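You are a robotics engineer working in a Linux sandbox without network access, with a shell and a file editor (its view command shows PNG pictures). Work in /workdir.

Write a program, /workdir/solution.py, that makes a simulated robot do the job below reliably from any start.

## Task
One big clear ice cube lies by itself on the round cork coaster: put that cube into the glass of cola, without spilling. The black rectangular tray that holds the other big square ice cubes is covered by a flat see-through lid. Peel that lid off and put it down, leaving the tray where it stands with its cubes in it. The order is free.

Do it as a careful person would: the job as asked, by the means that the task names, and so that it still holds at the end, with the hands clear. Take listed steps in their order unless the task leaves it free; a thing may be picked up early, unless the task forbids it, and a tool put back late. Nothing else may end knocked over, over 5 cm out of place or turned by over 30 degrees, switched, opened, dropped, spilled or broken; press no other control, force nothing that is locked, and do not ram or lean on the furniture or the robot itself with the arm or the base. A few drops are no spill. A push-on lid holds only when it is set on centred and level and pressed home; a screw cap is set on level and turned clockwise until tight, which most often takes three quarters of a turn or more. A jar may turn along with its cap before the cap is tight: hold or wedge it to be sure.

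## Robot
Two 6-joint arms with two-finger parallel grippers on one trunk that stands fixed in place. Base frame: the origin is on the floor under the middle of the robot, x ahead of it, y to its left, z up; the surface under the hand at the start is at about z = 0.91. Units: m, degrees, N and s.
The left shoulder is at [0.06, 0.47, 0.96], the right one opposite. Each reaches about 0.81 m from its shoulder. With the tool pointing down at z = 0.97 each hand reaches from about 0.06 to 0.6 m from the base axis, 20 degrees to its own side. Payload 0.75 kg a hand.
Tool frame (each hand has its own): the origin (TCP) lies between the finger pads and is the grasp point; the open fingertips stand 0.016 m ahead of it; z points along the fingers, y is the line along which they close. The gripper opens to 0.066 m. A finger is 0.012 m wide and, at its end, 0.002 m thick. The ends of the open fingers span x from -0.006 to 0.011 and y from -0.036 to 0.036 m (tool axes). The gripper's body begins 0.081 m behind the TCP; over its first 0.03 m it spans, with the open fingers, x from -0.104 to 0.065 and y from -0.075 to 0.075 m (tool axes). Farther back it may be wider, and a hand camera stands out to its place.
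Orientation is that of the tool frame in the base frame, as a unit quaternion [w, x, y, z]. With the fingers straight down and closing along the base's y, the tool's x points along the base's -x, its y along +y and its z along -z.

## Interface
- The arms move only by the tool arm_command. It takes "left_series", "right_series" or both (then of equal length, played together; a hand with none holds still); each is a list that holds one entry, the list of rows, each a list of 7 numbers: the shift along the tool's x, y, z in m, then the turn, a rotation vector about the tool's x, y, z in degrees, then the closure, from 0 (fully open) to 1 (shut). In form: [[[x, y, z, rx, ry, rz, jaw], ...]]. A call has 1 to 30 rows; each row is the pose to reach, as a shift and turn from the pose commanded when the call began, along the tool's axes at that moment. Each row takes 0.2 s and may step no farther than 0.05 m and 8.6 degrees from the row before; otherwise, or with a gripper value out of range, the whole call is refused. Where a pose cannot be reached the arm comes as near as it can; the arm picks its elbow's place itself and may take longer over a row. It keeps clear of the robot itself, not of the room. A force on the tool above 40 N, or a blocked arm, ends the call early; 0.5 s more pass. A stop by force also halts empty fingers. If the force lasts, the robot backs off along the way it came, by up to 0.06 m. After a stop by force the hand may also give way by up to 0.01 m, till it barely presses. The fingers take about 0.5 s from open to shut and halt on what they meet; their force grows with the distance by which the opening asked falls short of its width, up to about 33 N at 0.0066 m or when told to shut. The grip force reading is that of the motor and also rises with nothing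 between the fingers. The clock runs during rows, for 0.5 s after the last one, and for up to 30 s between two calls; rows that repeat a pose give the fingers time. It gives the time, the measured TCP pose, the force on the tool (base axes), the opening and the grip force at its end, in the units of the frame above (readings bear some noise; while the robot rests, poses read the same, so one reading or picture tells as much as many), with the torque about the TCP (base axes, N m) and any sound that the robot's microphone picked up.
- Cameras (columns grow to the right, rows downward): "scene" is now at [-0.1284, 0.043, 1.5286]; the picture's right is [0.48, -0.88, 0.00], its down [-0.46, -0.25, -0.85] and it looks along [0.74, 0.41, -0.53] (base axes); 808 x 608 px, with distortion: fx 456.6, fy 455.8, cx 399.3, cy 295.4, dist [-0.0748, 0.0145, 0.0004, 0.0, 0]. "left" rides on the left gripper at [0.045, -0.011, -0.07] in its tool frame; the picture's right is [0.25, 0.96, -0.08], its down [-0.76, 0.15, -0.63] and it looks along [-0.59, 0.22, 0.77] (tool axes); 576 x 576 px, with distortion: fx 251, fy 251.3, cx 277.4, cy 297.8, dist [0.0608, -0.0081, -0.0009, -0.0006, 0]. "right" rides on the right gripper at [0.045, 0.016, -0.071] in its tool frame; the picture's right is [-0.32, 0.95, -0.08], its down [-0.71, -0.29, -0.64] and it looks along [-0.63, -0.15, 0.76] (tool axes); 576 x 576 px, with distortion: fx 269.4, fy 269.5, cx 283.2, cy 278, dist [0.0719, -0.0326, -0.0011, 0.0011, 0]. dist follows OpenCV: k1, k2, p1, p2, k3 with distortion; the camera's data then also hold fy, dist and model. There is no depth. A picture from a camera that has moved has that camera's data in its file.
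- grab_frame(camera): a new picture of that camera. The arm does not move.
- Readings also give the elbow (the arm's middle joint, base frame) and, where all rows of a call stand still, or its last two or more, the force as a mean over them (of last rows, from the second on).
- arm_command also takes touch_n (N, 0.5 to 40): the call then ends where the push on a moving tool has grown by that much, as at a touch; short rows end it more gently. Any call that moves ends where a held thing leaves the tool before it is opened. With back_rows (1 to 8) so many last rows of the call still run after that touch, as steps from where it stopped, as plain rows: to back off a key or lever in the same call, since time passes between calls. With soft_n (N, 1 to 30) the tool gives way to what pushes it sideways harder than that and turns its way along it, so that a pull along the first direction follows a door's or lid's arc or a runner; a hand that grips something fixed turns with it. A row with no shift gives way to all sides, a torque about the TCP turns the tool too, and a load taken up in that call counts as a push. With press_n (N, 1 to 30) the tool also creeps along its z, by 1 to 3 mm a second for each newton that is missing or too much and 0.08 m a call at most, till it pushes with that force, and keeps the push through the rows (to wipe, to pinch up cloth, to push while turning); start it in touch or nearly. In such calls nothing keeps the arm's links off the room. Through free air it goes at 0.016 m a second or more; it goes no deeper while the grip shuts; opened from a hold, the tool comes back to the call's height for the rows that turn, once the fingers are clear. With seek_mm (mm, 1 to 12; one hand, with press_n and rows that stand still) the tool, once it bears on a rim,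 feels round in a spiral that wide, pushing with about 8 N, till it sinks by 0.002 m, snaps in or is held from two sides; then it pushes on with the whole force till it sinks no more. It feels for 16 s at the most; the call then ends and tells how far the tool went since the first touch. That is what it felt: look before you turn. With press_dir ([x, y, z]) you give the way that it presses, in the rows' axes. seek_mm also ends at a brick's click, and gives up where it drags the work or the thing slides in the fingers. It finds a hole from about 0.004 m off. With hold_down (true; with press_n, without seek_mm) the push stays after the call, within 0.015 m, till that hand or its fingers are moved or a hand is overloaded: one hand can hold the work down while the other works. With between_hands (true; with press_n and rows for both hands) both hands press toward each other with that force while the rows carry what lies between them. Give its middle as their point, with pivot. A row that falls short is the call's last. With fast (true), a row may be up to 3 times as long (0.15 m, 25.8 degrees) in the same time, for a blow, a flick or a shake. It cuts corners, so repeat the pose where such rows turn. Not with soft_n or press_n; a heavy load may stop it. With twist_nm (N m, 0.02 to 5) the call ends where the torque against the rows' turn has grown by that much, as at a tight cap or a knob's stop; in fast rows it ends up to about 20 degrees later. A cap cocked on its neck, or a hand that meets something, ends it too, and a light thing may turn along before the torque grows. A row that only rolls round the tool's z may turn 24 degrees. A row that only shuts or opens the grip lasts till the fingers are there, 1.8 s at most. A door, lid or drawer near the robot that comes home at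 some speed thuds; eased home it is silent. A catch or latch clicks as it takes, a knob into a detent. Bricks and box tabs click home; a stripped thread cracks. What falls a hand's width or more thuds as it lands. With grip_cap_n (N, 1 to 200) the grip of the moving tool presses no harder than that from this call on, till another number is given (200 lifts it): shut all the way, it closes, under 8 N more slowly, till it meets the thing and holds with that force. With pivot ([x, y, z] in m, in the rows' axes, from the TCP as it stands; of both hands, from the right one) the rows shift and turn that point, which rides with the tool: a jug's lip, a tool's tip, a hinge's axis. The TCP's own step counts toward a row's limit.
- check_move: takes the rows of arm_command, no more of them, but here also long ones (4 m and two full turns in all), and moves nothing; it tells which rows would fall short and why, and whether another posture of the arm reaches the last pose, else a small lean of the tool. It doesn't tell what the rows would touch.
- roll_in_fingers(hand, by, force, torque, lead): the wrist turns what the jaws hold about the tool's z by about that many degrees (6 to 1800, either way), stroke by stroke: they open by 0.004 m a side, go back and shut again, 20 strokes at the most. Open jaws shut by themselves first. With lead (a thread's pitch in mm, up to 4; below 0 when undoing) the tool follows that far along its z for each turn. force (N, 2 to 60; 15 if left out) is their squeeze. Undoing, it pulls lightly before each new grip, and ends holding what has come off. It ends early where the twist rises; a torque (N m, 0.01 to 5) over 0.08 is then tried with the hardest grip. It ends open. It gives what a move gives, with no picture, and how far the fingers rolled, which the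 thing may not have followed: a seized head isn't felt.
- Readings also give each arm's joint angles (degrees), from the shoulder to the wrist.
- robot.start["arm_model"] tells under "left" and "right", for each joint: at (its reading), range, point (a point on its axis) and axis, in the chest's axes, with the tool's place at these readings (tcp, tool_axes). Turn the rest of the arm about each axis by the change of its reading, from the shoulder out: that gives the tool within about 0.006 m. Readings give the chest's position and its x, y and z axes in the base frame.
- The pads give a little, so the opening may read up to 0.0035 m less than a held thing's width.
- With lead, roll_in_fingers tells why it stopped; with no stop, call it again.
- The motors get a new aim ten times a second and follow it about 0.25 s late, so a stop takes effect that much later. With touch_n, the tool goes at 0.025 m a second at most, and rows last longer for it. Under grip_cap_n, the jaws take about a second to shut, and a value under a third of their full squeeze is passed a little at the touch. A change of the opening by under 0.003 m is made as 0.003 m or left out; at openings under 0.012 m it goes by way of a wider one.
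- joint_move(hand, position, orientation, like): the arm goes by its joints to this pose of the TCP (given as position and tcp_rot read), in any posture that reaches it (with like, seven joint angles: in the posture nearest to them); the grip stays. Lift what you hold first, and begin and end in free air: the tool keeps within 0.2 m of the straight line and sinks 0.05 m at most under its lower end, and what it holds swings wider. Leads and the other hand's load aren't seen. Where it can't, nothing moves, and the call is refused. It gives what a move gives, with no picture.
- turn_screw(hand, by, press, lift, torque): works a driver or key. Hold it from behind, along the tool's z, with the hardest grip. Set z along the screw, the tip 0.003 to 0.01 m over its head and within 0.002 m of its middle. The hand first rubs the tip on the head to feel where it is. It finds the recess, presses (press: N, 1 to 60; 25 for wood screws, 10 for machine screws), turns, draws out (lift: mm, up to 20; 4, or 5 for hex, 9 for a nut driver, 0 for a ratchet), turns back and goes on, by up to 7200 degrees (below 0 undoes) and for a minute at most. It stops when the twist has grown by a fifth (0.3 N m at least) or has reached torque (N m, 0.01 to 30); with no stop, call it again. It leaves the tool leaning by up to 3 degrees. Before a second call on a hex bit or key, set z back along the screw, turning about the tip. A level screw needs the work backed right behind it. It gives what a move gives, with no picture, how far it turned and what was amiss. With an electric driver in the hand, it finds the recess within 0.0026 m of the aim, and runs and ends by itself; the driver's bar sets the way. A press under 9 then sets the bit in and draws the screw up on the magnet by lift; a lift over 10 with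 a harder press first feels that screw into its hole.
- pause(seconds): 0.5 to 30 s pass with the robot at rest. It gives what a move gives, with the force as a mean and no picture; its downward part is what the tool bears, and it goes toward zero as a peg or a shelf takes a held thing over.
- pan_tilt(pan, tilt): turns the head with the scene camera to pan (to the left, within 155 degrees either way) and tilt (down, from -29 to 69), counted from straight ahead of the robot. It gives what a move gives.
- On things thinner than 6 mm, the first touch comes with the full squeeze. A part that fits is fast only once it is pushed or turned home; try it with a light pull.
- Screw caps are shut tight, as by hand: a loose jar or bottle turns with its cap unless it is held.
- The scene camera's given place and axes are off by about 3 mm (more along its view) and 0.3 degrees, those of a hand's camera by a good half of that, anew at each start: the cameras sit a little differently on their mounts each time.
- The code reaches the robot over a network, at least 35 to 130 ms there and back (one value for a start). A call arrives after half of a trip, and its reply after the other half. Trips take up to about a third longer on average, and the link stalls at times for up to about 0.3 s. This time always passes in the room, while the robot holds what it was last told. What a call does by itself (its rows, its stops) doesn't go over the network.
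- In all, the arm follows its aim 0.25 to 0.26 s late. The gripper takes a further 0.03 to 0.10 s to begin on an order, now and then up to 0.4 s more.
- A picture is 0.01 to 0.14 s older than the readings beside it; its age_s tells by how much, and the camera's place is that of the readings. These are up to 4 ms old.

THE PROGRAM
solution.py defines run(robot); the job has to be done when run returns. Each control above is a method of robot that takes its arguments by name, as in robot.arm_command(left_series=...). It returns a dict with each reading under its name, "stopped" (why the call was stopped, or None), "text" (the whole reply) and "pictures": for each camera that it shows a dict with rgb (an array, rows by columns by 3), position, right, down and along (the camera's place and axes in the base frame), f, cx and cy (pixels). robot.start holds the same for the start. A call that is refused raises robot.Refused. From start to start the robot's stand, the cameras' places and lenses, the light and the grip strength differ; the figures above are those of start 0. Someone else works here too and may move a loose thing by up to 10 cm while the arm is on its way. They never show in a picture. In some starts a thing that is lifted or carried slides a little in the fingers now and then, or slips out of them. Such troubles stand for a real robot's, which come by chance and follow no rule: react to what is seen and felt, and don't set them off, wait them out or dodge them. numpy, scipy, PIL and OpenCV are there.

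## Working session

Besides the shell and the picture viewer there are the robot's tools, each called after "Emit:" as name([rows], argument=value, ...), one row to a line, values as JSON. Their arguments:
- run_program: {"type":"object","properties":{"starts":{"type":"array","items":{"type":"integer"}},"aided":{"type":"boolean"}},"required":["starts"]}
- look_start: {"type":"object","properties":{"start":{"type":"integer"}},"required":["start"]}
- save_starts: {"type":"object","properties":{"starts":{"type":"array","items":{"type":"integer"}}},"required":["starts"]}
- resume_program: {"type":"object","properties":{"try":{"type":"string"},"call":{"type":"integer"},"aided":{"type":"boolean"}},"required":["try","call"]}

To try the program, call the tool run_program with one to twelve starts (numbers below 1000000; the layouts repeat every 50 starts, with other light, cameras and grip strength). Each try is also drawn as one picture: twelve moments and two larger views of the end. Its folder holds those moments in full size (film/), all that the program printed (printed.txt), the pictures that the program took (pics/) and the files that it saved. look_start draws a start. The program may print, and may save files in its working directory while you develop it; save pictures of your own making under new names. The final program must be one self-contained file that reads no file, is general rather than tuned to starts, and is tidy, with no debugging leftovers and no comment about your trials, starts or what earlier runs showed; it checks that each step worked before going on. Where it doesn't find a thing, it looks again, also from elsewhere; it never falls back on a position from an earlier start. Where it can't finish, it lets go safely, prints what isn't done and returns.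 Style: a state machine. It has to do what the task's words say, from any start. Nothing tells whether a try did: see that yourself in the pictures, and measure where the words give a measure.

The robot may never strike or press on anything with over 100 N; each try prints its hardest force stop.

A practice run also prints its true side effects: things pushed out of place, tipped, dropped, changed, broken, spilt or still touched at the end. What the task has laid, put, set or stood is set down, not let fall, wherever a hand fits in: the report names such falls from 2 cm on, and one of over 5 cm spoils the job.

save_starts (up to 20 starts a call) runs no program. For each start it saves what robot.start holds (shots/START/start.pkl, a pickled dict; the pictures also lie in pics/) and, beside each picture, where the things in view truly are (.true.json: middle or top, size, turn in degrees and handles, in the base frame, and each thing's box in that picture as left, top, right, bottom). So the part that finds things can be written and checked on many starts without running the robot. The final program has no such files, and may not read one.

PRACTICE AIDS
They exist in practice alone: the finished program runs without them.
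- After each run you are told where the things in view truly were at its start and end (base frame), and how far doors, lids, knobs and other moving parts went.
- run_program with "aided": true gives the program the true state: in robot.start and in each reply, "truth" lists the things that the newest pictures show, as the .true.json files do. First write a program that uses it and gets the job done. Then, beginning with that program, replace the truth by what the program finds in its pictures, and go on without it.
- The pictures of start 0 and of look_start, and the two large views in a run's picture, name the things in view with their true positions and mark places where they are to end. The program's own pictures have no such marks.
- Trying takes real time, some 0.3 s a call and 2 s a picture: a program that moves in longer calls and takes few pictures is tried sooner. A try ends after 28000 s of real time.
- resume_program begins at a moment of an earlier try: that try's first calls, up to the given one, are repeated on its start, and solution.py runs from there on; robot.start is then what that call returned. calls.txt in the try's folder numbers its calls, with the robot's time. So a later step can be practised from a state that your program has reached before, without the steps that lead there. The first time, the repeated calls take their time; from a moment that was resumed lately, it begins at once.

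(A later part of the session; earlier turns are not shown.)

View /workdir/pics/m0.png

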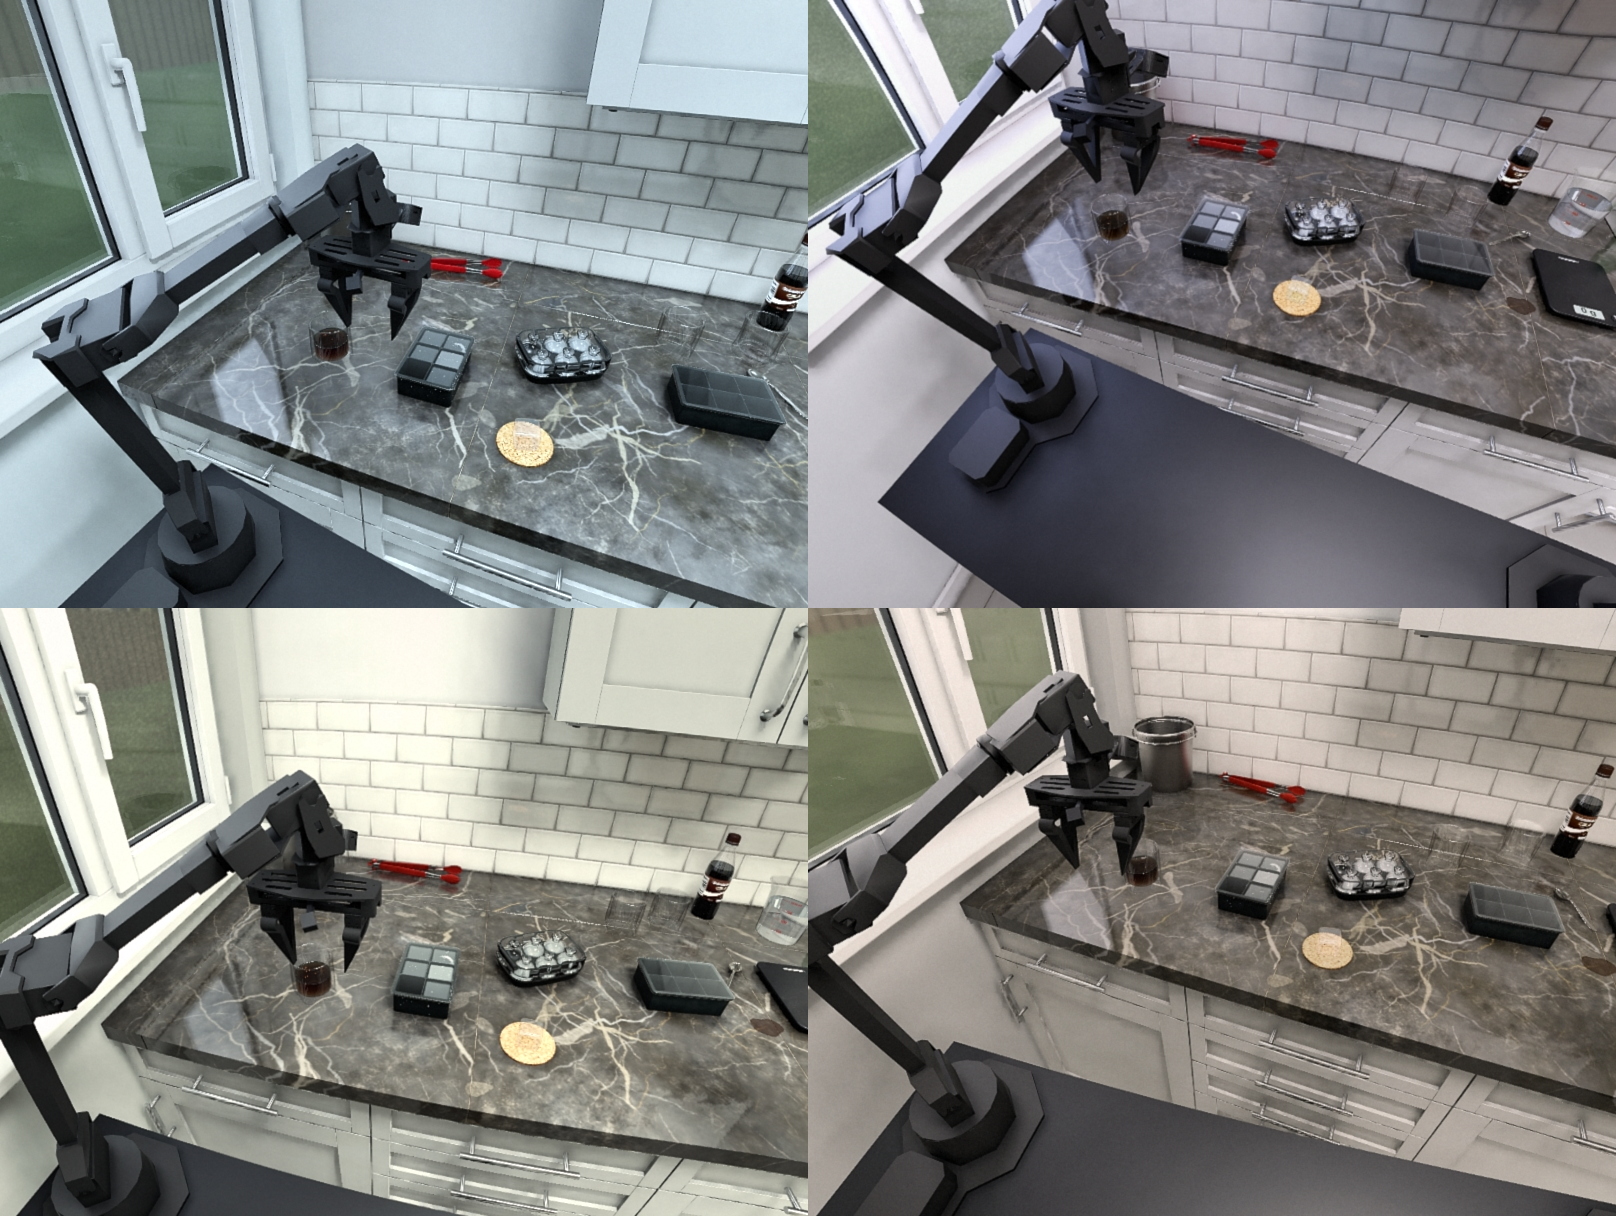

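View /workdir/pics/m16.png

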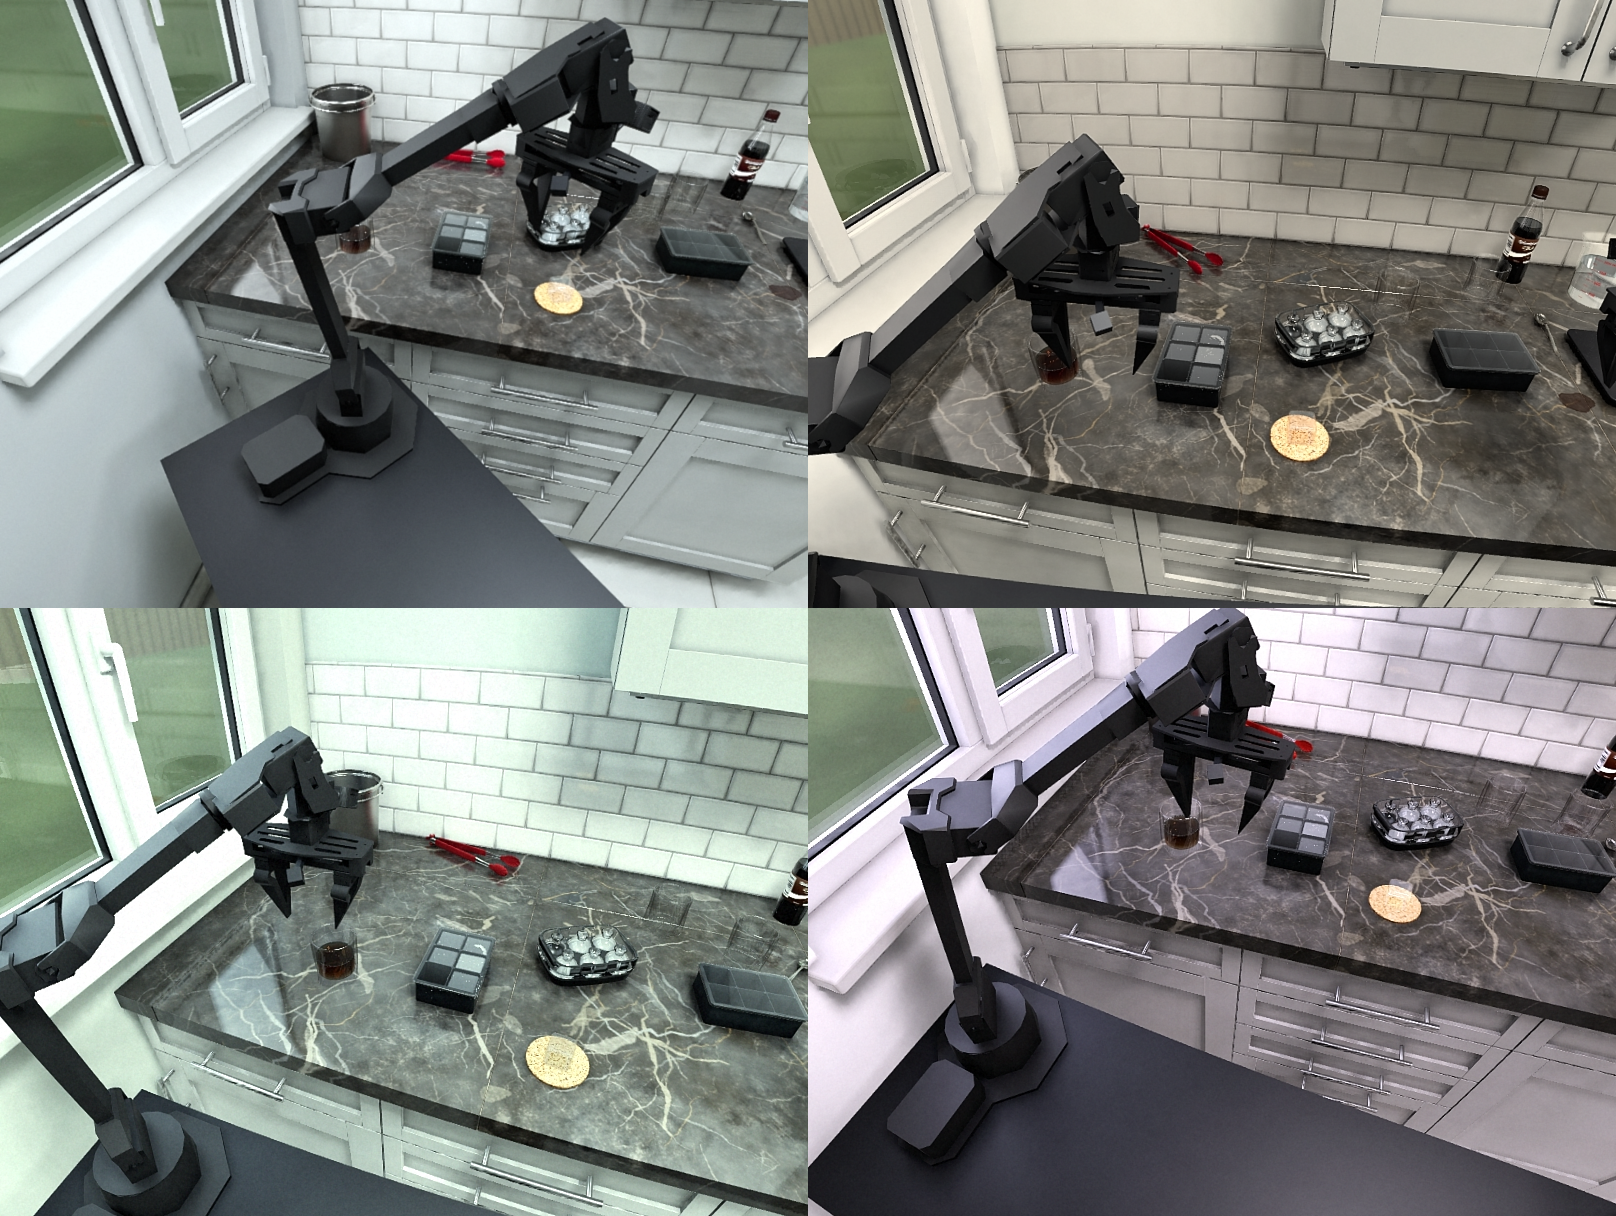

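Emit:
save_starts(starts=[20,21,22,23,24,25,26,27,28,29,30,31,32,33,34,35,36,37])

```text
shots/20: start.pkl, pics/000_scene.true.json, pics/000_right.true.json, pics/000_left.true.json
shots/21: start.pkl, pics/000_scene.true.json, pics/000_right.true.json, pics/000_left.true.json
shots/22: start.pkl, pics/000_scene.true.json, pics/000_right.true.json, pics/000_left.true.json
shots/23: start.pkl, pics/000_scene.true.json, pics/000_right.true.json, pics/000_left.true.json
shots/24: start.pkl, pics/000_scene.true.json, pics/000_right.true.json, pics/000_left.true.json
shots/25: start.pkl, pics/000_scene.true.json, pics/000_right.true.json, pics/000_left.true.json
shots/26: start.pkl, pics/000_scene.true.json, pics/000_right.true.json, pics/000_left.true.json
shots/27: start.pkl, pics/000_scene.true.json, pics/000_right.true.json, pics/000_left.true.json
shots/28: start.pkl, pics/000_scene.true.json, pics/000_right.true.json, pics/000_left.true.json
shots/29: start.pkl, pics/000_scene.true.json, pics/000_right.true.json, pics/000_left.true.json
shots/30: start.pkl, pics/000_scene.true.json, pics/000_right.true.json, pics/000_left.true.json
shots/31: start.pkl, pics/000_scene.true.json, pics/000_right.true.json, pics/000_left.true.json
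shots/32: start.pkl, pics/000_scene.true.json, pics/000_right.true.json, pics/000_left.true.json
shots/33: start.pkl, pics/000_scene.true.json, pics/000_right.true.json, pics/000_left.true.json
shots/34: start.pkl, pics/000_scene.true.json, pics/000_right.true.json, pics/000_left.true.json
shots/35: start.pkl, pics/000_scene.true.json, pics/000_right.true.json, pics/000_left.true.json
shots/36: start.pkl, pics/000_scene.true.json, pics/000_right.true.json, pics/000_left.true.json
shots/37: start.pkl, pics/000_scene.true.json, pics/000_right.true.json, pics/000_left.true.json
```

```bash
cd /workdir; python3 -c "
from PIL import Image
W=Image.new('RGB',(1500,1000))
a=Image.open('shots/0/pics/000_left.png').crop((168,245,288,365)).resize((500,500),Image.LANCZOS);W.paste(a,(0,0))
a=Image.open('shots/17/pics/000_scene.png').crop((330,310,440,420)).resize((500,500),Image.LANCZOS);W.paste(a,(500,0))
a=Image.open('shots/17/pics/000_scene.png').crop((450,395,530,475)).resize((500,500),Image.LANCZOS);W.paste(a,(1000,0))
a=Image.open('shots/18/pics/000_scene.png').crop((290,305,380,395)).resize((500,500),Image.LANCZOS);W.paste(a,(0,500))
a=Image.open('shots/18/pics/000_scene.png').crop((400,305,510,415)).resize((500,500),Image.LANCZOS);W.paste(a,(500,500))
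a=Image.open('shots/18/pics/000_scene.png').crop((517,412,597,492)).resize((500,500),Image.LANCZOS);W.paste(a,(1000,500))
W.save('pics/z.png')
"
```

```text
(no output)
```

View /workdir/pics/z.png

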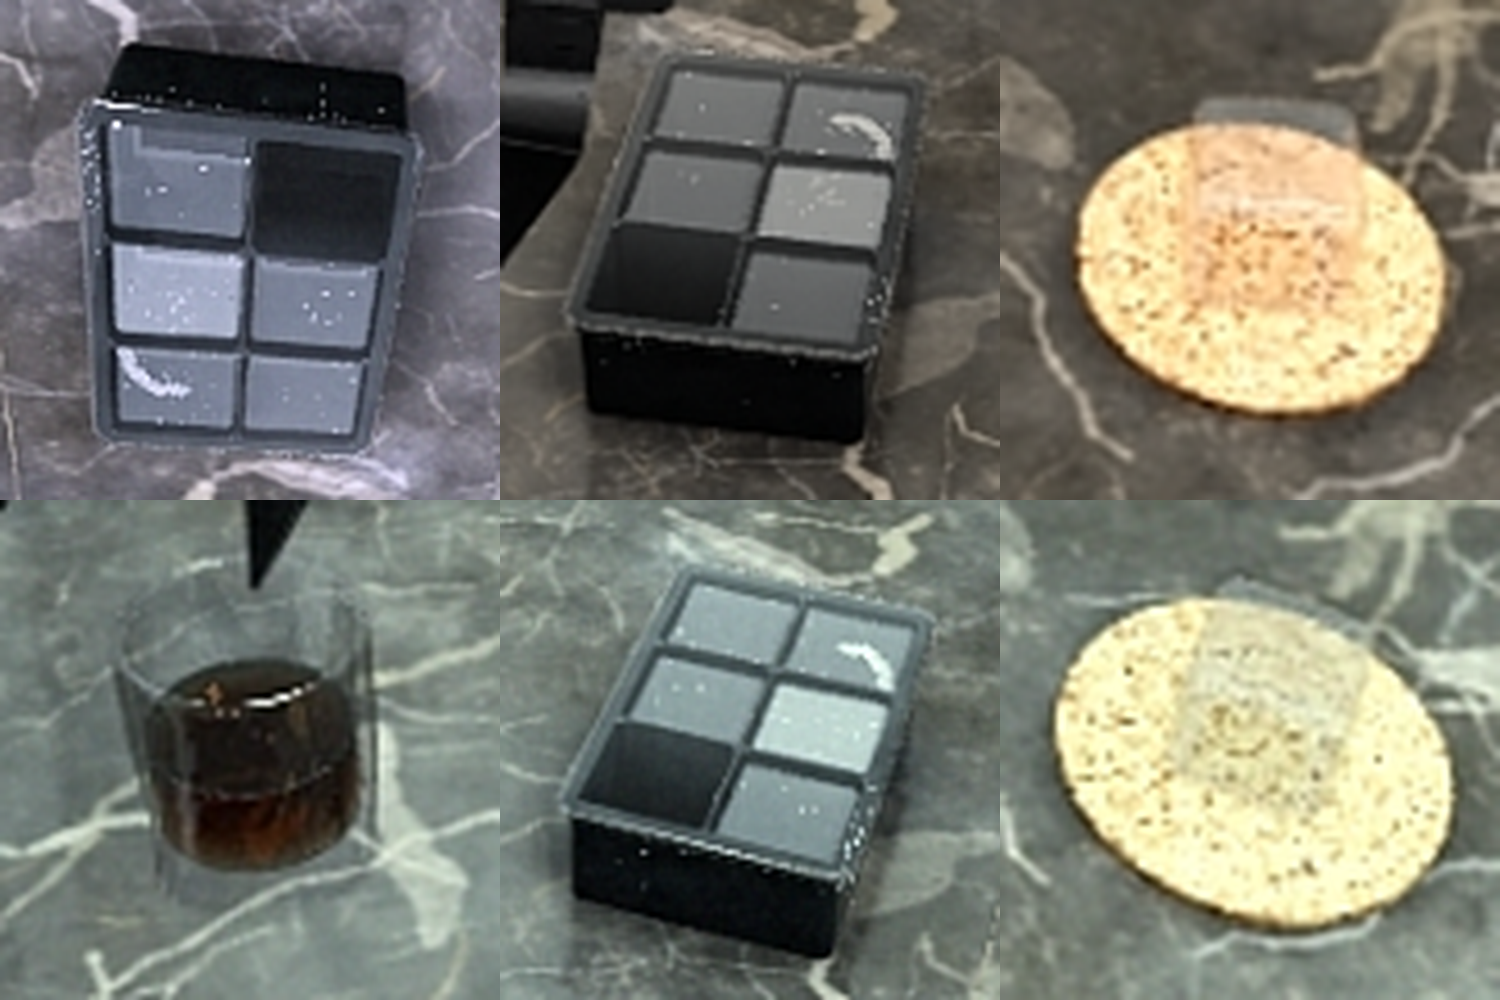

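```bash
cd /workdir; cat > summ.py <<'E'
import pickle,json,sys,glob,os,numpy as np
for n in sorted(int(os.path.basename(d)) for d in glob.glob('shots/*')):
    s=pickle.load(open(f'shots/{n}/start.pkl','rb'))
    t={x['name']:x for x in json.load(open(f'shots/{n}/pics/000_scene.true.json'))['things']}
    o=f"{n:2d} "
    for k in ['big ice cube in the cola','glass of cola','big-cube ice tray']:
        if k not in t: o+=' ---- '; continue
        c=np.array(t[k]['centre']); o+=f"| {c[0]:.3f} {c[1]:6.3f} rL{np.hypot(c[0]-.06,c[1]-.47):.2f} rR{np.hypot(c[0]-.06,c[1]+.47):.2f} y{t[k]['yaw']:5.0f} s{t[k]['size'][0]}"
    p=s['pictures']['left']; 
    print(o, t['big-cube ice tray']['foot_top_z'][0], p['rgb'].shape[:2],p['f'], np.round(p['position']-s['left_position'],3), np.round(p['along'],2),np.round(p['right'],2))
E
python3 summ.py
```

```text
 0 | 0.426  0.105 rL0.52 rR0.68 y  -68 s0.041| 0.463  0.526 rL0.41 rR1.07 y  -66 s0.087| 0.514  0.311 rL0.48 rR0.90 y    7 s0.166 0.91 (576, 576) 251.0 [-0.044 -0.011  0.07 ] [ 0.59  0.22 -0.78] [-0.25  0.96  0.09]
 1 | 0.433  0.095 rL0.53 rR0.68 y  -89 s0.041| 0.446  0.540 rL0.39 rR1.08 y  -75 s0.087| 0.530  0.319 rL0.49 rR0.92 y    6 s0.166 0.905 (576, 576) 310.9 [-0.054 -0.011  0.073] [ 0.52  0.17 -0.84] [-0.21  0.98  0.06]
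 2 | 0.468 -0.108 rL0.71 rR0.55 y  -96 s0.041| 0.510  0.310 rL0.48 rR0.90 y  -91 s0.087| 0.573  0.093 rL0.64 rR0.76 y    0 s0.166 0.906 (576, 576) 311.7 [-0.048 -0.019  0.076] [ 0.52  0.2  -0.83] [-0.23  0.97  0.09]
 3 | 0.493 -0.018 rL0.65 rR0.63 y  -84 s0.041| 0.607  0.398 rL0.55 rR1.03 y -101 s0.087| 0.632  0.153 rL0.65 rR0.85 y   -7 s0.166 0.915 (576, 576) 296.7 [-0.05  -0.012  0.07 ] [ 0.56  0.17 -0.81] [-0.22  0.97  0.05]
 4 | 0.392  0.182 rL0.44 rR0.73 y  -90 s0.041| 0.458  0.618 rL0.42 rR1.16 y  -82 s0.087| 0.508  0.388 rL0.46 rR0.97 y    3 s0.166 0.901 (576, 576) 304.5 [-0.048 -0.018  0.07 ] [ 0.62  0.16 -0.77] [-0.18  0.98  0.06]
 5 | 0.394 -0.071 rL0.64 rR0.52 y  -92 s0.041| 0.429  0.327 rL0.40 rR0.88 y  -77 s0.087| 0.497  0.130 rL0.55 rR0.74 y    2 s0.166 0.903 (576, 576) 320.3 [-0.048 -0.011  0.07 ] [ 0.58  0.17 -0.8 ] [-0.24  0.97  0.03]
 6 | 0.458  0.067 rL0.57 rR0.67 y -116 s0.041| 0.574  0.495 rL0.51 rR1.09 y -104 s0.087| 0.606  0.257 rL0.59 rR0.91 y   -7 s0.166 0.916 (576, 576) 274.6 [-0.046 -0.013  0.074] [ 0.55  0.08 -0.83] [-0.15  0.99 -0.  ]
 7 | 0.436 -0.084 rL0.67 rR0.54 y  -81 s0.041| 0.453  0.307 rL0.43 rR0.87 y  -92 s0.087| 0.524  0.119 rL0.58 rR0.75 y    6 s0.166 0.911 (576, 576) 294.0 [-0.048 -0.008  0.071] [ 0.56  0.13 -0.82] [-0.32  0.94 -0.07]
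 8 | 0.402 -0.102 rL0.67 rR0.50 y  -95 s0.041| 0.458  0.304 rL0.43 rR0.87 y  -77 s0.087| 0.512  0.092 rL0.59 rR0.72 y    1 s0.166 0.909 (576, 576) 279.9 [-0.051 -0.018  0.075] [ 0.56  0.16 -0.82] [-0.25  0.97  0.03]
 9 | 0.399 -0.020 rL0.60 rR0.56 y  -76 s0.041| 0.471  0.366 rL0.42 rR0.93 y  -79 s0.087| 0.504  0.173 rL0.53 rR0.78 y    2 s0.166 0.907 (576, 576) 251.6 [-0.052 -0.01   0.075] [ 0.52  0.17 -0.84] [-0.22  0.97  0.05]
10 | 0.443 -0.098 rL0.69 rR0.53 y -105 s0.041| 0.535  0.320 rL0.50 rR0.92 y  -80 s0.087| 0.570  0.106 rL0.63 rR0.77 y   -4 s0.166 0.918 (576, 576) 285.0 [-0.047 -0.015  0.073] [ 0.53  0.1  -0.84] [-0.22  0.97 -0.02]
11 | 0.483  0.053 rL0.59 rR0.67 y  -82 s0.041| 0.592  0.454 rL0.53 rR1.07 y  -92 s0.087| 0.622  0.245 rL0.61 rR0.91 y   -6 s0.166 0.916 (576, 576) 286.7 [-0.043 -0.017  0.072] [ 0.61  0.17 -0.78] [-0.2   0.98  0.05]
12 | 0.495  0.106 rL0.57 rR0.72 y  -69 s0.041| 0.541  0.520 rL0.48 rR1.10 y  -71 s0.087| 0.592  0.327 rL0.55 rR0.96 y    5 s0.166 0.915 (576, 576) 245.5 [-0.043 -0.014  0.07 ] [ 0.62  0.19 -0.76] [-0.33  0.94 -0.04]
13 | 0.493 -0.039 rL0.67 rR0.61 y  -91 s0.041| 0.604  0.369 rL0.55 rR1.00 y -100 s0.087| 0.618  0.153 rL0.64 rR0.84 y   -4 s0.166 0.903 (576, 576) 269.5 [-0.045 -0.008  0.071] [ 0.63  0.16 -0.76] [-0.17  0.98  0.06]
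14 | 0.448  0.052 rL0.57 rR0.65 y  -80 s0.041| 0.528  0.460 rL0.47 rR1.04 y  -82 s0.087| 0.574  0.231 rL0.57 rR0.87 y   -4 s0.166 0.901 (576, 576) 275.9 [-0.054 -0.011  0.075] [ 0.55  0.19 -0.81] [-0.33  0.94 -0.01]
15 | 0.406 -0.165 rL0.72 rR0.46 y  -85 s0.041| 0.510  0.280 rL0.49 rR0.87 y  -78 s0.087| 0.543  0.033 rL0.65 rR0.70 y   -5 s0.166 0.901 (576, 576) 307.0 [-0.046 -0.019  0.073] [ 0.56  0.14 -0.82] [-0.21  0.98  0.03]
16 | 0.509  0.412 rL0.45 rR0.99 y  -33 s0.041| 0.281  0.795 rL0.39 rR1.28 y  -49 s0.087| 0.467  0.649 rL0.44 rR1.19 y   38 s0.166 0.917 (576, 576) 273.1 [-0.046 -0.014  0.072] [ 0.56  0.08 -0.82] [-0.18  0.98 -0.02]
17 | 0.404 -0.110 rL0.67 rR0.50 y  -92 s0.041| 0.514  0.306 rL0.48 rR0.90 y -104 s0.087| 0.543  0.066 rL0.63 rR0.72 y   -6 s0.166 0.909 (576, 576) 278.8 [-0.05  -0.016  0.076] [ 0.54  0.22 -0.81] [-0.28  0.96  0.08]
18 | 0.395 -0.053 rL0.62 rR0.53 y -100 s0.041| 0.477  0.362 rL0.43 rR0.93 y -109 s0.087| 0.533  0.145 rL0.57 rR0.78 y   -2 s0.166 0.915 (576, 576) 264.0 [-0.049 -0.016  0.074] [ 0.59  0.22 -0.77] [-0.35  0.94 -0.  ]
19 | 0.538 -0.059 rL0.71 rR0.63 y  -88 s0.041| 0.543  0.367 rL0.49 rR0.97 y  -87 s0.087| 0.632  0.146 rL0.66 rR0.84 y    6 s0.166 0.912 (576, 576) 289.8 [-0.052 -0.019  0.075] [ 0.52  0.08 -0.85] [-0.26  0.96 -0.07]
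20 | 0.451 -0.127 rL0.71 rR0.52 y  -98 s0.041| 0.487  0.317 rL0.45 rR0.90 y  -70 s0.087| 0.552  0.095 rL0.62 rR0.75 y    5 s0.166 0.91 (576, 576) 297.0 [-0.045 -0.018  0.07 ] [ 0.55  0.09 -0.83] [-0.24  0.97 -0.06]
21 | 0.411 -0.084 rL0.66 rR0.52 y -104 s0.041| 0.485  0.320 rL0.45 rR0.90 y  -75 s0.087| 0.515  0.118 rL0.58 rR0.74 y    1 s0.166 0.916 (576, 576) 235.0 [-0.049 -0.009  0.071] [ 0.61  0.2  -0.76] [-0.35  0.94 -0.03]
22 | 0.434 -0.146 rL0.72 rR0.49 y -105 s0.041| 0.527  0.277 rL0.51 rR0.88 y -105 s0.087| 0.549  0.058 rL0.64 rR0.72 y   -1 s0.166 0.909 (576, 576) 249.1 [-0.047 -0.015  0.071] [ 0.56  0.19 -0.81] [-0.31  0.95  0.01]
23 | 0.411 -0.034 rL0.61 rR0.56 y  -97 s0.041| 0.444  0.373 rL0.40 rR0.93 y  -84 s0.087| 0.516  0.159 rL0.55 rR0.78 y    3 s0.166 0.902 (576, 576) 253.9 [-0.042 -0.013  0.07 ] [ 0.61  0.16 -0.78] [-0.28  0.96 -0.03]
24 | 0.406 -0.158 rL0.72 rR0.47 y -108 s0.041| 0.472  0.261 rL0.46 rR0.84 y  -75 s0.087| 0.527  0.037 rL0.64 rR0.69 y   -4 s0.166 0.902 (576, 576) 266.5 [-0.046 -0.018  0.076] [ 0.61  0.22 -0.76] [-0.31  0.95  0.03]
25 | 0.381  0.125 rL0.47 rR0.68 y  -76 s0.041| 0.419  0.517 rL0.36 rR1.05 y -105 s0.087| 0.489  0.319 rL0.45 rR0.90 y    2 s0.166 0.907 (576, 576) 276.1 [-0.046 -0.015  0.07 ] [ 0.55  0.13 -0.83] [-0.19  0.98  0.03]
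26 | 0.413 -0.106 rL0.68 rR0.51 y  -85 s0.041| 0.524  0.316 rL0.49 rR0.91 y -106 s0.087| 0.539  0.099 rL0.61 rR0.74 y   -2 s0.166 0.916 (576, 576) 271.4 [-0.054 -0.014  0.073] [ 0.59  0.13 -0.8 ] [-0.26  0.96 -0.04]
27 | 0.517 -0.067 rL0.71 rR0.61 y  -97 s0.041| 0.529  0.354 rL0.48 rR0.95 y  -70 s0.087| 0.617  0.142 rL0.65 rR0.83 y    7 s0.166 0.905 (576, 576) 270.6 [-0.05  -0.007  0.076] [ 0.56  0.22 -0.8 ] [-0.36  0.93  0.  ]
28 | 0.383 -0.115 rL0.67 rR0.48 y  -75 s0.041| 0.466  0.312 rL0.44 rR0.88 y  -85 s0.087| 0.515  0.088 rL0.59 rR0.72 y   -2 s0.166 0.901 (576, 576) 273.1 [-0.052 -0.008  0.073] [ 0.59  0.16 -0.79] [-0.21  0.98  0.04]
29 | 0.406  0.118 rL0.49 rR0.68 y -112 s0.041| 0.482  0.551 rL0.43 rR1.10 y  -80 s0.087| 0.531  0.318 rL0.49 rR0.92 y   -2 s0.166 0.92 (576, 576) 294.8 [-0.052 -0.017  0.074] [ 0.56  0.13 -0.82] [-0.26  0.97 -0.03]
30 | 0.424 -0.016 rL0.61 rR0.58 y  -88 s0.041| 0.452  0.392 rL0.40 rR0.95 y  -97 s0.087| 0.532  0.188 rL0.55 rR0.81 y    5 s0.166 0.904 (576, 576) 273.8 [-0.051 -0.009  0.073] [ 0.58  0.2  -0.79] [-0.33  0.94 -0.01]
31 | 0.422 -0.115 rL0.69 rR0.51 y  -95 s0.041| 0.542  0.330 rL0.50 rR0.93 y  -80 s0.087| 0.560  0.082 rL0.63 rR0.74 y   -6 s0.166 0.903 (576, 576) 311.6 [-0.051 -0.014  0.073] [ 0.58  0.17 -0.79] [-0.34  0.94 -0.05]
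32 | 0.443  0.114 rL0.52 rR0.70 y  -97 s0.041| 0.553  0.510 rL0.49 rR1.10 y -105 s0.087| 0.580  0.295 rL0.55 rR0.92 y   -6 s0.166 0.912 (576, 576) 256.8 [-0.046 -0.018  0.073] [ 0.49  0.2  -0.85] [-0.28  0.96  0.07]
33 | 0.431 -0.112 rL0.69 rR0.52 y -103 s0.041| 0.488  0.309 rL0.46 rR0.89 y  -87 s0.087| 0.549  0.095 rL0.62 rR0.75 y    2 s0.166 0.909 (576, 576) 304.6 [-0.052 -0.016  0.075] [ 0.63  0.14 -0.77] [-0.22  0.98  0.  ]
34 | 0.452  0.140 rL0.51 rR0.73 y  -97 s0.041| 0.479  0.560 rL0.43 rR1.11 y  -65 s0.087| 0.556  0.339 rL0.51 rR0.95 y    5 s0.166 0.904 (576, 576) 284.7 [-0.044 -0.011  0.07 ] [ 0.49  0.17 -0.85] [-0.35  0.94 -0.02]
35 | 0.398 -0.118 rL0.68 rR0.49 y  -90 s0.041| 0.446  0.332 rL0.41 rR0.89 y  -94 s0.087| 0.506  0.097 rL0.58 rR0.72 y    3 s0.166 0.918 (576, 576) 245.3 [-0.053 -0.011  0.074] [ 0.62  0.17 -0.77] [-0.2   0.98  0.06]
36 | 0.381 -0.130 rL0.68 rR0.47 y -108 s0.041| 0.464  0.284 rL0.44 rR0.86 y  -85 s0.087| 0.505  0.082 rL0.59 rR0.71 y    1 s0.166 0.919 (576, 576) 275.7 [-0.046 -0.011  0.073] [ 0.61  0.15 -0.78] [-0.2   0.98  0.04]
37 | 0.422 -0.084 rL0.66 rR0.53 y  -78 s0.041| 0.449  0.354 rL0.41 rR0.91 y  -86 s0.087| 0.515  0.124 rL0.57 rR0.75 y    4 s0.166 0.919 (576, 576) 264.2 [-0.045 -0.015  0.075] [ 0.55  0.1  -0.83] [-0.2   0.98 -0.02]
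```

```bash
mkdir -p /workdir/dev && cd /workdir && cat > dev/lib0.py <<'E'
import numpy as np, cv2, pickle, time, os
from scipy.spatial.transform import Rotation as Rot
np.set_printoptions(precision=4, suppress=True, linewidth=160)
def q2R(q): return Rot.from_quat([q[1],q[2],q[3],q[0]]).as_matrix()
def R2q(R):
    x,y,z,w=Rot.from_matrix(R).as_quat(); return [float(w),float(x),float(y),float(z)]
def rv(v): return Rot.from_rotvec(np.radians(v)).as_matrix()
def Rz(a): return rv([0,0,a])
def Ry(a): return rv([0,a,0])
def Rx(a): return rv([a,0,0])
DOWN=np.diag([-1.,1,-1])
def tool(yaw,lean=0,roll=0): return Rz(yaw)@Ry(-lean)@DOWN@Rz(roll)
class Arm:
    def __init__(s,robot,hand='left'):
        s.r=robot; s.h=hand; s.last=robot.start; s.jaw=0.; s.log=[]; s.truth={}
        s.jaw=1-min(1,s.gap/0.066)
        s.take(robot.start)
    def take(s,rep):
        if s.h+'_position' in rep: s.last=rep
        for t in rep.get('truth',None) or []: s.truth[t['name']]=t
        return rep
    @property
    def p(s): return np.array(s.last[s.h+'_position'])
    @property
    def R(s): return q2R(s.last[s.h+'_tcp_rot'])
    @property
    def F(s): return np.array(s.last[s.h+'_ft_force'])
    @property
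    def gap(s): return s.last[s.h+'_finger_gap']
    @property
    def q(s): return np.array(s.last[s.h+'_joint angles'])
    def say(s,tag=''):
        print(tag,'t',s.last['time'],'p',s.p,'z',s.R[:,2].round(3),'F',s.F,'gap',s.gap,s.last[s.h+'_gripper_force'],'q',s.q,'STOP' if s.last['stopped'] else '',s.last['stopped'] or '')
    def rel(s,d=(0,0,0),w=(0,0,0),jaw=None,step=0.04,hold=0,**kw):
        R=s.R; d=R.T@np.array(d,float); w=R.T@np.array(w,float)
        if jaw is not None: s.jaw=jaw
        n=int(max(1,np.ceil(np.linalg.norm(d)/step),np.ceil(np.linalg.norm(w)/8)))
        rows=[[*(d*i/n),*(w*i/n),s.jaw] for i in range(1,n+1)]
        rows+=[rows[-1]]*hold
        rows=[[float(x) for x in r] for r in rows]
        return s.take(s.r.arm_command(**{s.h+'_series':[rows]},**kw))
    def go(s,p,R=None,**kw):
        w=np.zeros(3) if R is None else np.degrees(Rot.from_matrix(R@s.R.T).as_rotvec())
        return s.rel(np.array(p)-s.p,w,**kw)
    def jm(s,p,R,like=None):
        kw={} if like is None else {'like':[float(x) for x in like]}
        return s.take(s.r.joint_move(hand=s.h,position=[float(x) for x in p],orientation=R2q(R),**kw))
    def shot(s,cam=None,tag=''):
        cam=cam or s.h
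        rep=s.take(s.r.grab_frame(camera=cam)); pic=rep['pictures'][cam]
        s.log.append(dict(tag=tag,cam=cam,pic=pic,read={k:v for k,v in s.last.items() if k not in('pictures',)},truth=rep.get('truth')))
        return pic
    def save(s): pickle.dump(s.log,open('log.pkl','wb'))
CUBE='big ice cube in the cola';GLASS='glass of cola';TRAY='big-cube ice tray';LID='lid of the big-cube ice tray'
E
cat > dev/e1.py <<'E'
def run(robot):
    print(os.getcwd(), os.listdir('.'))
    print(type(robot.start.get('truth')))
    a=Arm(robot); T=a.truth
    cube,glass,tray=[np.array(T[k]['centre']) for k in (CUBE,GLASS,TRAY)]
    ty=T[TRAY]['yaw']
    try:
        r=a.go(glass+[-0.05,0,0.15],tool(0,0)); print(r['text']); print(r.keys(), list(r['pictures'])); a.say('glass'); 
        r=robot.grab_frame(camera='left'); print(r['text'], r.keys())
        a.shot(tag='glass1'); a.shot('scene')
        a.go(glass+[0,0,0.09],tool(0,0)); a.say(); a.shot(tag='glass2')
        a.go(tray+[-0.03,0,0.14],tool(ty,0)); a.say(); a.shot(tag='tray1')
        a.go(cube+[0,0,0.12],tool(-45,0)); a.say(); a.shot(tag='cube1')
        a.go(cube+[0,0,0.05],tool(-45,0)); a.say(); a.shot(tag='cube2'); a.shot('scene')
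        e=tray+Rz(ty)@[-0.085,0,0.025]
        a.go(cube+[0,0,0.15],tool(-45,0))
        a.go(e+Rz(ty)@[-0.04,0,0.1],tool(ty,30)); a.say();a.shot(tag='tray2')
        a.go(e+Rz(ty)@[-0.03,0,0.0],tool(ty,55)); a.say();a.shot(tag='tray3'); a.shot('scene')
        a.go(e+Rz(ty)@[-0.04,0,0.1],tool(ty,55)); a.say()
        a.go(e+Rz(ty)@[-0.04,0,0.1],tool(ty,55,-90)); a.say();a.shot(tag='tray4')
        a.go(e+Rz(ty)@[-0.03,0,0.03],tool(ty,55,-90),jaw=0.6); a.say();a.shot(tag='tray5'); a.shot('scene')
    finally: a.save()
E
cat dev/lib0.py dev/e1.py > solution.py
```

```text
(no output)
```

Emit:
run_program(starts=[0], aided=true)

```text
start 0: the program ran to its end; ended at 19 s after 25 calls; force stops 0; side effects: none; picture: runs/003_start0/film.png
truly, at the start (base frame, m): big ice cube in the cola middle [0.426, 0.105, 0.937], turned -68.0 degrees; glass of cola middle [0.463, 0.526, 0.956], turned -66.0 degrees; big-cube ice tray middle [0.514, 0.311, 0.936], turned 7.0 degrees; lid of the big-cube ice tray middle [0.514, 0.311, 0.961], turned 7.0 degrees; coaster middle [0.426, 0.105, 0.913], turned -68.0 degrees; kitchen scale tare button middle [0.66, -0.563, 0.929], slid to -0.0 (shut 0.0, open 0.002)
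truly, at the end (base frame, m): big ice cube in the cola middle [0.426, 0.105, 0.937], turned -68.0 degrees; glass of cola middle [0.463, 0.526, 0.956], turned -66.0 degrees; big-cube ice tray middle [0.514, 0.311, 0.936], turned 7.0 degrees; lid of the big-cube ice tray middle [0.514, 0.311, 0.961], turned 7.0 degrees; coaster middle [0.426, 0.105, 0.913], turned -68.0 degrees; domed top of the ice ball mould middle [0.661, 0.099, 0.951], turned -56.0 degrees; top drawer unit drawer middle [0.506, 0.098, 0.78], slid to 0.0 (shut 0.0, open 0.475); ice ball mould middle [0.661, 0.099, 0.923], turned -56.0 degrees; left unit drawer middle [0.445, 0.627, 0.78], slid to 0.0 (shut 0.0, open 0.475); kitchen scale tare button middle [0.66, -0.563, 0.929], slid to -0.0 (shut 0.0, open 0.002)
truly, parts that move: kitchen scale tare button slides from 0 (shut) to 2 (open) mm: -0 at the start, -0 to -0 on the way, -0 at the end; left unit drawer slides from 0 (shut) to 475 (open) mm: 0 at the start, 0 to 0 on the way, 0 at the end; top drawer unit drawer slides from 0 (shut) to 475 (open) mm: 0 at the start, 0 to 0 on the way, 0 at the end; second drawer unit drawer slides from 0 (shut) to 475 (open) mm: 0 at the start, 0 to 0 on the way, 0 at the end
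eft_joint angles: [-9.1, -0.1, 0.0, 81.4, 0.3, 99.6, -9.1]
left_elbow: [0.1181, 0.479, 1.26]
right_position: [0.2999, -0.4696, 1.1579]
right_tcp_rot: [-0.003, -0.002, 1.0, -0.002]
right_ft_force: [0.2, -1.4, 0.4]
right_ft_torque: [0.07, 0.05, 0.06]
right_finger_gap: 0.066
right_gripper_force: 0.0
right_joint angles: [0.2, -19.4, 0.0, 90.9, -0.2, 108.9, -0.1]
right_elbow: [0.0171, -0.47, 1.263]
left joints allow a turn about the tool's z of: [160.0, -180.0]
chest position: [0.0001, 0.0002, 0.96]
chest axes: [[1.0, 0.0, 0.0], [0.0, 1.0, 0.0], [0.0, 0.0, 1.0]]
head pan, tilt: [28.7, 32.0]
dict_keys(['stopped', 'text', 'time', 'left_position', 'left_tcp_rot', 'left_ft_force', 'left_ft_torque', 'left_finger_gap', 'left_gripper_force', 'left_joint angles', 'left_elbow', 'right_position', 'right_tcp_rot', 'right_ft_force', 'right_ft_torque', 'right_finger_gap', 'right_gripper_force', 'right_joint angles', 'right_elbow', "left joints allow a turn about the tool's z of", 'chest position', 'chest axes', 'head pan, tilt', 'truth', 'pictures']) []
glass t 1.9 p [0.4083 0.5248 1.106 ] z [-0.012 -0.008 -1.   ] F [-11.8  -2.6  -7.2] gap 0.066 0.2 q [-9.1 -0.1  0.  81.4  0.3 99.6 -9.1]  
taken dict_keys(['stopped', 'text', 'taken', 'truth', 'pictures'])
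 t 3.2 p [0.4641 0.5284 1.0471] z [ 0.006 -0.006 -1.   ] F [-9.   0.4 -1.6] gap 0.066 0.1 q [-8.4  9.3  0.  80.7  0.4 89.7 -8.5]  
 t 5.0 p [0.4875 0.3117 1.0718] z [-0.     0.008 -1.   ] F [-17.2   6.5  -9.8] gap 0.066 0.1 q [ 20.5  20.6   0.   59.5  -0.4 100.2  27.1]  
 t 7.0 p [0.4294 0.1041 1.0567] z [ 0.004  0.011 -1.   ] F [-18.1  18.2 -11. ] gap 0.066 0.0 q [ 44.9  41.1   0.   27.5  -0.6 111.8   0.7]  
 t 8.0 p [0.4251 0.104  0.9706] z [-0.02   0.024 -1.   ] F [ 19.  -19.4   2.9] gap 0.066 0.1 q [45.1 35.7  0.  54.  -0.1 92.1 -0.5]  
 t 11.8 p [0.3902 0.293  1.0538] z [ 0.478  0.063 -0.876] F [ 9.3 -8.3  4.5] gap 0.066 0.0 q [ 38.9 -10.5   0.  107.5 -22.8  64.1  52. ]  
 t 13.1 p [0.4024 0.3001 0.9727] z [ 0.825  0.105 -0.555] F [ 0.  -0.9  5.7] gap 0.066 0.1 q [ 47.   -7.2   0.  134.3 -77.4  43.7 112.1]  
 t 14.4 p [0.3897 0.2946 1.0462] z [ 0.807  0.105 -0.581] F [ 2.8  0.9 -8. ] gap 0.066 0.1 q [ 49.3 -15.6   0.  125.6 -59.8  51.7  86.4]  
 t 17.3 p [0.3898 0.2953 1.0623] z [ 0.812  0.099 -0.575] F [ 2.2  1.2 -8.5] gap 0.066 0.1 q [ 49.3 -17.    0.  123.9 -58.6  52.8 174.9]  
 t 18.6 p [0.3918 0.2961 1.0605] z [ 0.813  0.092 -0.576] F [ 0.6 -3.9  3.1] gap 0.026 0.0 q [ 48.6 -17.    0.  124.1 -58.5  51.8 175.6]
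```

```bash
cd /workdir; ls runs/003_start0 runs/003_start0/*/; head -30 runs/003_start0/printed.txt; cat runs/003_start0/calls.txt | cut -c1-200 | tail -8
cat > dev/mont.py <<'E'
import sys,pickle,cv2,numpy as np
def mont(ims,cols,path,size=None):
    ims=[cv2.resize(i,size,interpolation=cv2.INTER_AREA if i.shape[1]>size[0] else cv2.INTER_CUBIC) if size else i for i in ims]
    h=max(i.shape[0] for i in ims);w=max(i.shape[1] for i in ims)
    rows=(len(ims)+cols-1)//cols
    W=np.zeros((rows*h,cols*w,3),np.uint8)
    for k,i in enumerate(ims):
        if i.ndim==2:i=np.dstack([i]*3)
        W[k//cols*h:k//cols*h+i.shape[0],k%cols*w:k%cols*w+i.shape[1]]=i
    cv2.imwrite(path,W[...,::-1])
def lab(im,t):
    im=np.ascontiguousarray(im).copy(); cv2.putText(im,str(t),(5,18),0,0.6,(255,255,0),2); return im
if __name__=='__main__':
    L=pickle.load(open(sys.argv[1]+'/log.pkl','rb'))
    cam=sys.argv[2]; cols=int(sys.argv[3])
    sz=int(sys.argv[4]) if len(sys.argv)>4 else None
    mont([lab(e['pic']['rgb'],f"{i} {e['tag']}") for i,e in enumerate(L) if e['cam']==cam],cols,'/workdir/pics/z.png',(sz,sz) if sz else None)
E
python3 dev/mont.py runs/003_start0 left 3
```

```text
runs/003_start0:
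calls.txt
film
film.png
log.pkl
pics
printed.txt
solution.py

runs/003_start0/film/:
00_0s.png
01_2s.png
02_2s.png
03_8s.png
04_8s.png
05_13s.png
06_13s.png
07_13s.png
08_19s.png
09_19s.png
10_19s.png
11_19s.png

runs/003_start0/pics/:
000_left.json
000_left.png
000_right.json
000_right.png
000_scene.json
000_scene.png
002_left.json
002_left.png
003_left.json
003_left.png
004_scene.json
004_scene.png
006_left.json
006_left.png
008_left.json
008_left.png
010_left.json
010_left.png
013_left.json
013_left.png
014_scene.json
014_scene.png
017_left.json
017_left.png
020_left.json
020_left.png
021_scene.json
021_scene.png
024_left.json
024_left.png
027_left.json
027_left.png
028_scene.json
028_scene.png
/workdir/runs/003_start0 ['.link', 'solution.py', 'printed.txt', 'pics']
<class 'list'>
time: 1.9
left_position: [0.4083, 0.5248, 1.106]
left_tcp_rot: [-0.006, 0.0, 1.0, -0.004]
left_ft_force: [-11.8, -2.6, -7.2]
left_ft_torque: [0.03, 0.47, 0.04]
left_finger_gap: 0.066
left_gripper_force: 0.2
left_joint angles: [-9.1, -0.1, 0.0, 81.4, 0.3, 99.6, -9.1]
left_elbow: [0.1181, 0.479, 1.26]
right_position: [0.2999, -0.4696, 1.1579]
right_tcp_rot: [-0.003, -0.002, 1.0, -0.002]
right_ft_force: [0.2, -1.4, 0.4]
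right_ft_torque: [0.07, 0.05, 0.06]
right_finger_gap: 0.066
right_gripper_force: 0.0
right_joint angles: [0.2, -19.4, 0.0, 90.9, -0.2, 108.9, -0.1]
right_elbow: [0.0171, -0.47, 1.263]
left joints allow a turn about the tool's z of: [160.0, -180.0]
chest position: [0.0001, 0.0002, 0.96]
chest axes: [[1.0, 0.0, 0.0], [0.0, 1.0, 0.0], [0.0, 0.0, 1.0]]
head pan, tilt: [28.7, 32.0]
dict_keys(['stopped', 'text', 'time', 'left_position', 'left_tcp_rot', 'left_ft_force', 'left_ft_torque', 'left_finger_gap', 'left_gripper_force', 'left_joint angles', 'left_elbow', 'right_position', 'right_tcp_rot', 'right_ft_force', 'right_ft_torque', 'right_finger_gap', 'right_gripper_force', 'right_joint angles', 'right_elbow', "left joints allow a turn about the tool's z of", 'chest position', 'chest axes', 'head pan, tilt', 'truth', 'pictures']) []
glass t 1.9 p [0.4083 0.5248 1.106 ] z [-0.012 -0.008 -1.   ] F [-11.8  -2.6  -7.2] gap 0.066 0.2 q [-9.1 -0.1  0.  81.4  0.3 99.6 -9.1]  
taken dict_keys(['stopped', 'text', 'taken', 'truth', 'pictures'])
 t 3.2 p [0.4641 0.5284 1.0471] z [ 0.006 -0.006 -1.   ] F [-9.   0.4 -1.6] gap 0.066 0.1 q [-8.4  9.3  0.  80.7  0.4 89.7 -8.5]  
 t 5.0 p [0.4875 0.3117 1.0718] z [-0.     0.008 -1.   ] F [-17.2   6.5  -9.8] gap 0.066 0.1 q [ 20.5  20.6   0.   59.5  -0.4 100.2  27.1]  
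 t 7.0 p [0.4294 0.1041 1.0567] z [ 0.004  0.011 -1.   ] F [-18.1  18.2 -11. ] gap 0.066 0.0 q [ 44.9  41.1   0.   27.5  -0.6 111.8   0.7]  
 t 8.0 p [0.4251 0.104  0.9706] z [-0.02   0.024 -1.   ] F [ 19.  -19.4   2.9] gap 0.066 0.1 q [45.1 35.7  0.  54.  -0.1 92.1 -0.5]  
18 13.2 s grab_frame
19 13.2 s grab_frame
20 14.4 s arm_command
21 17.3 s arm_command
22 17.4 s grab_frame
23 18.6 s arm_command
24 18.6 s grab_frame
25 18.7 s grab_frame
```

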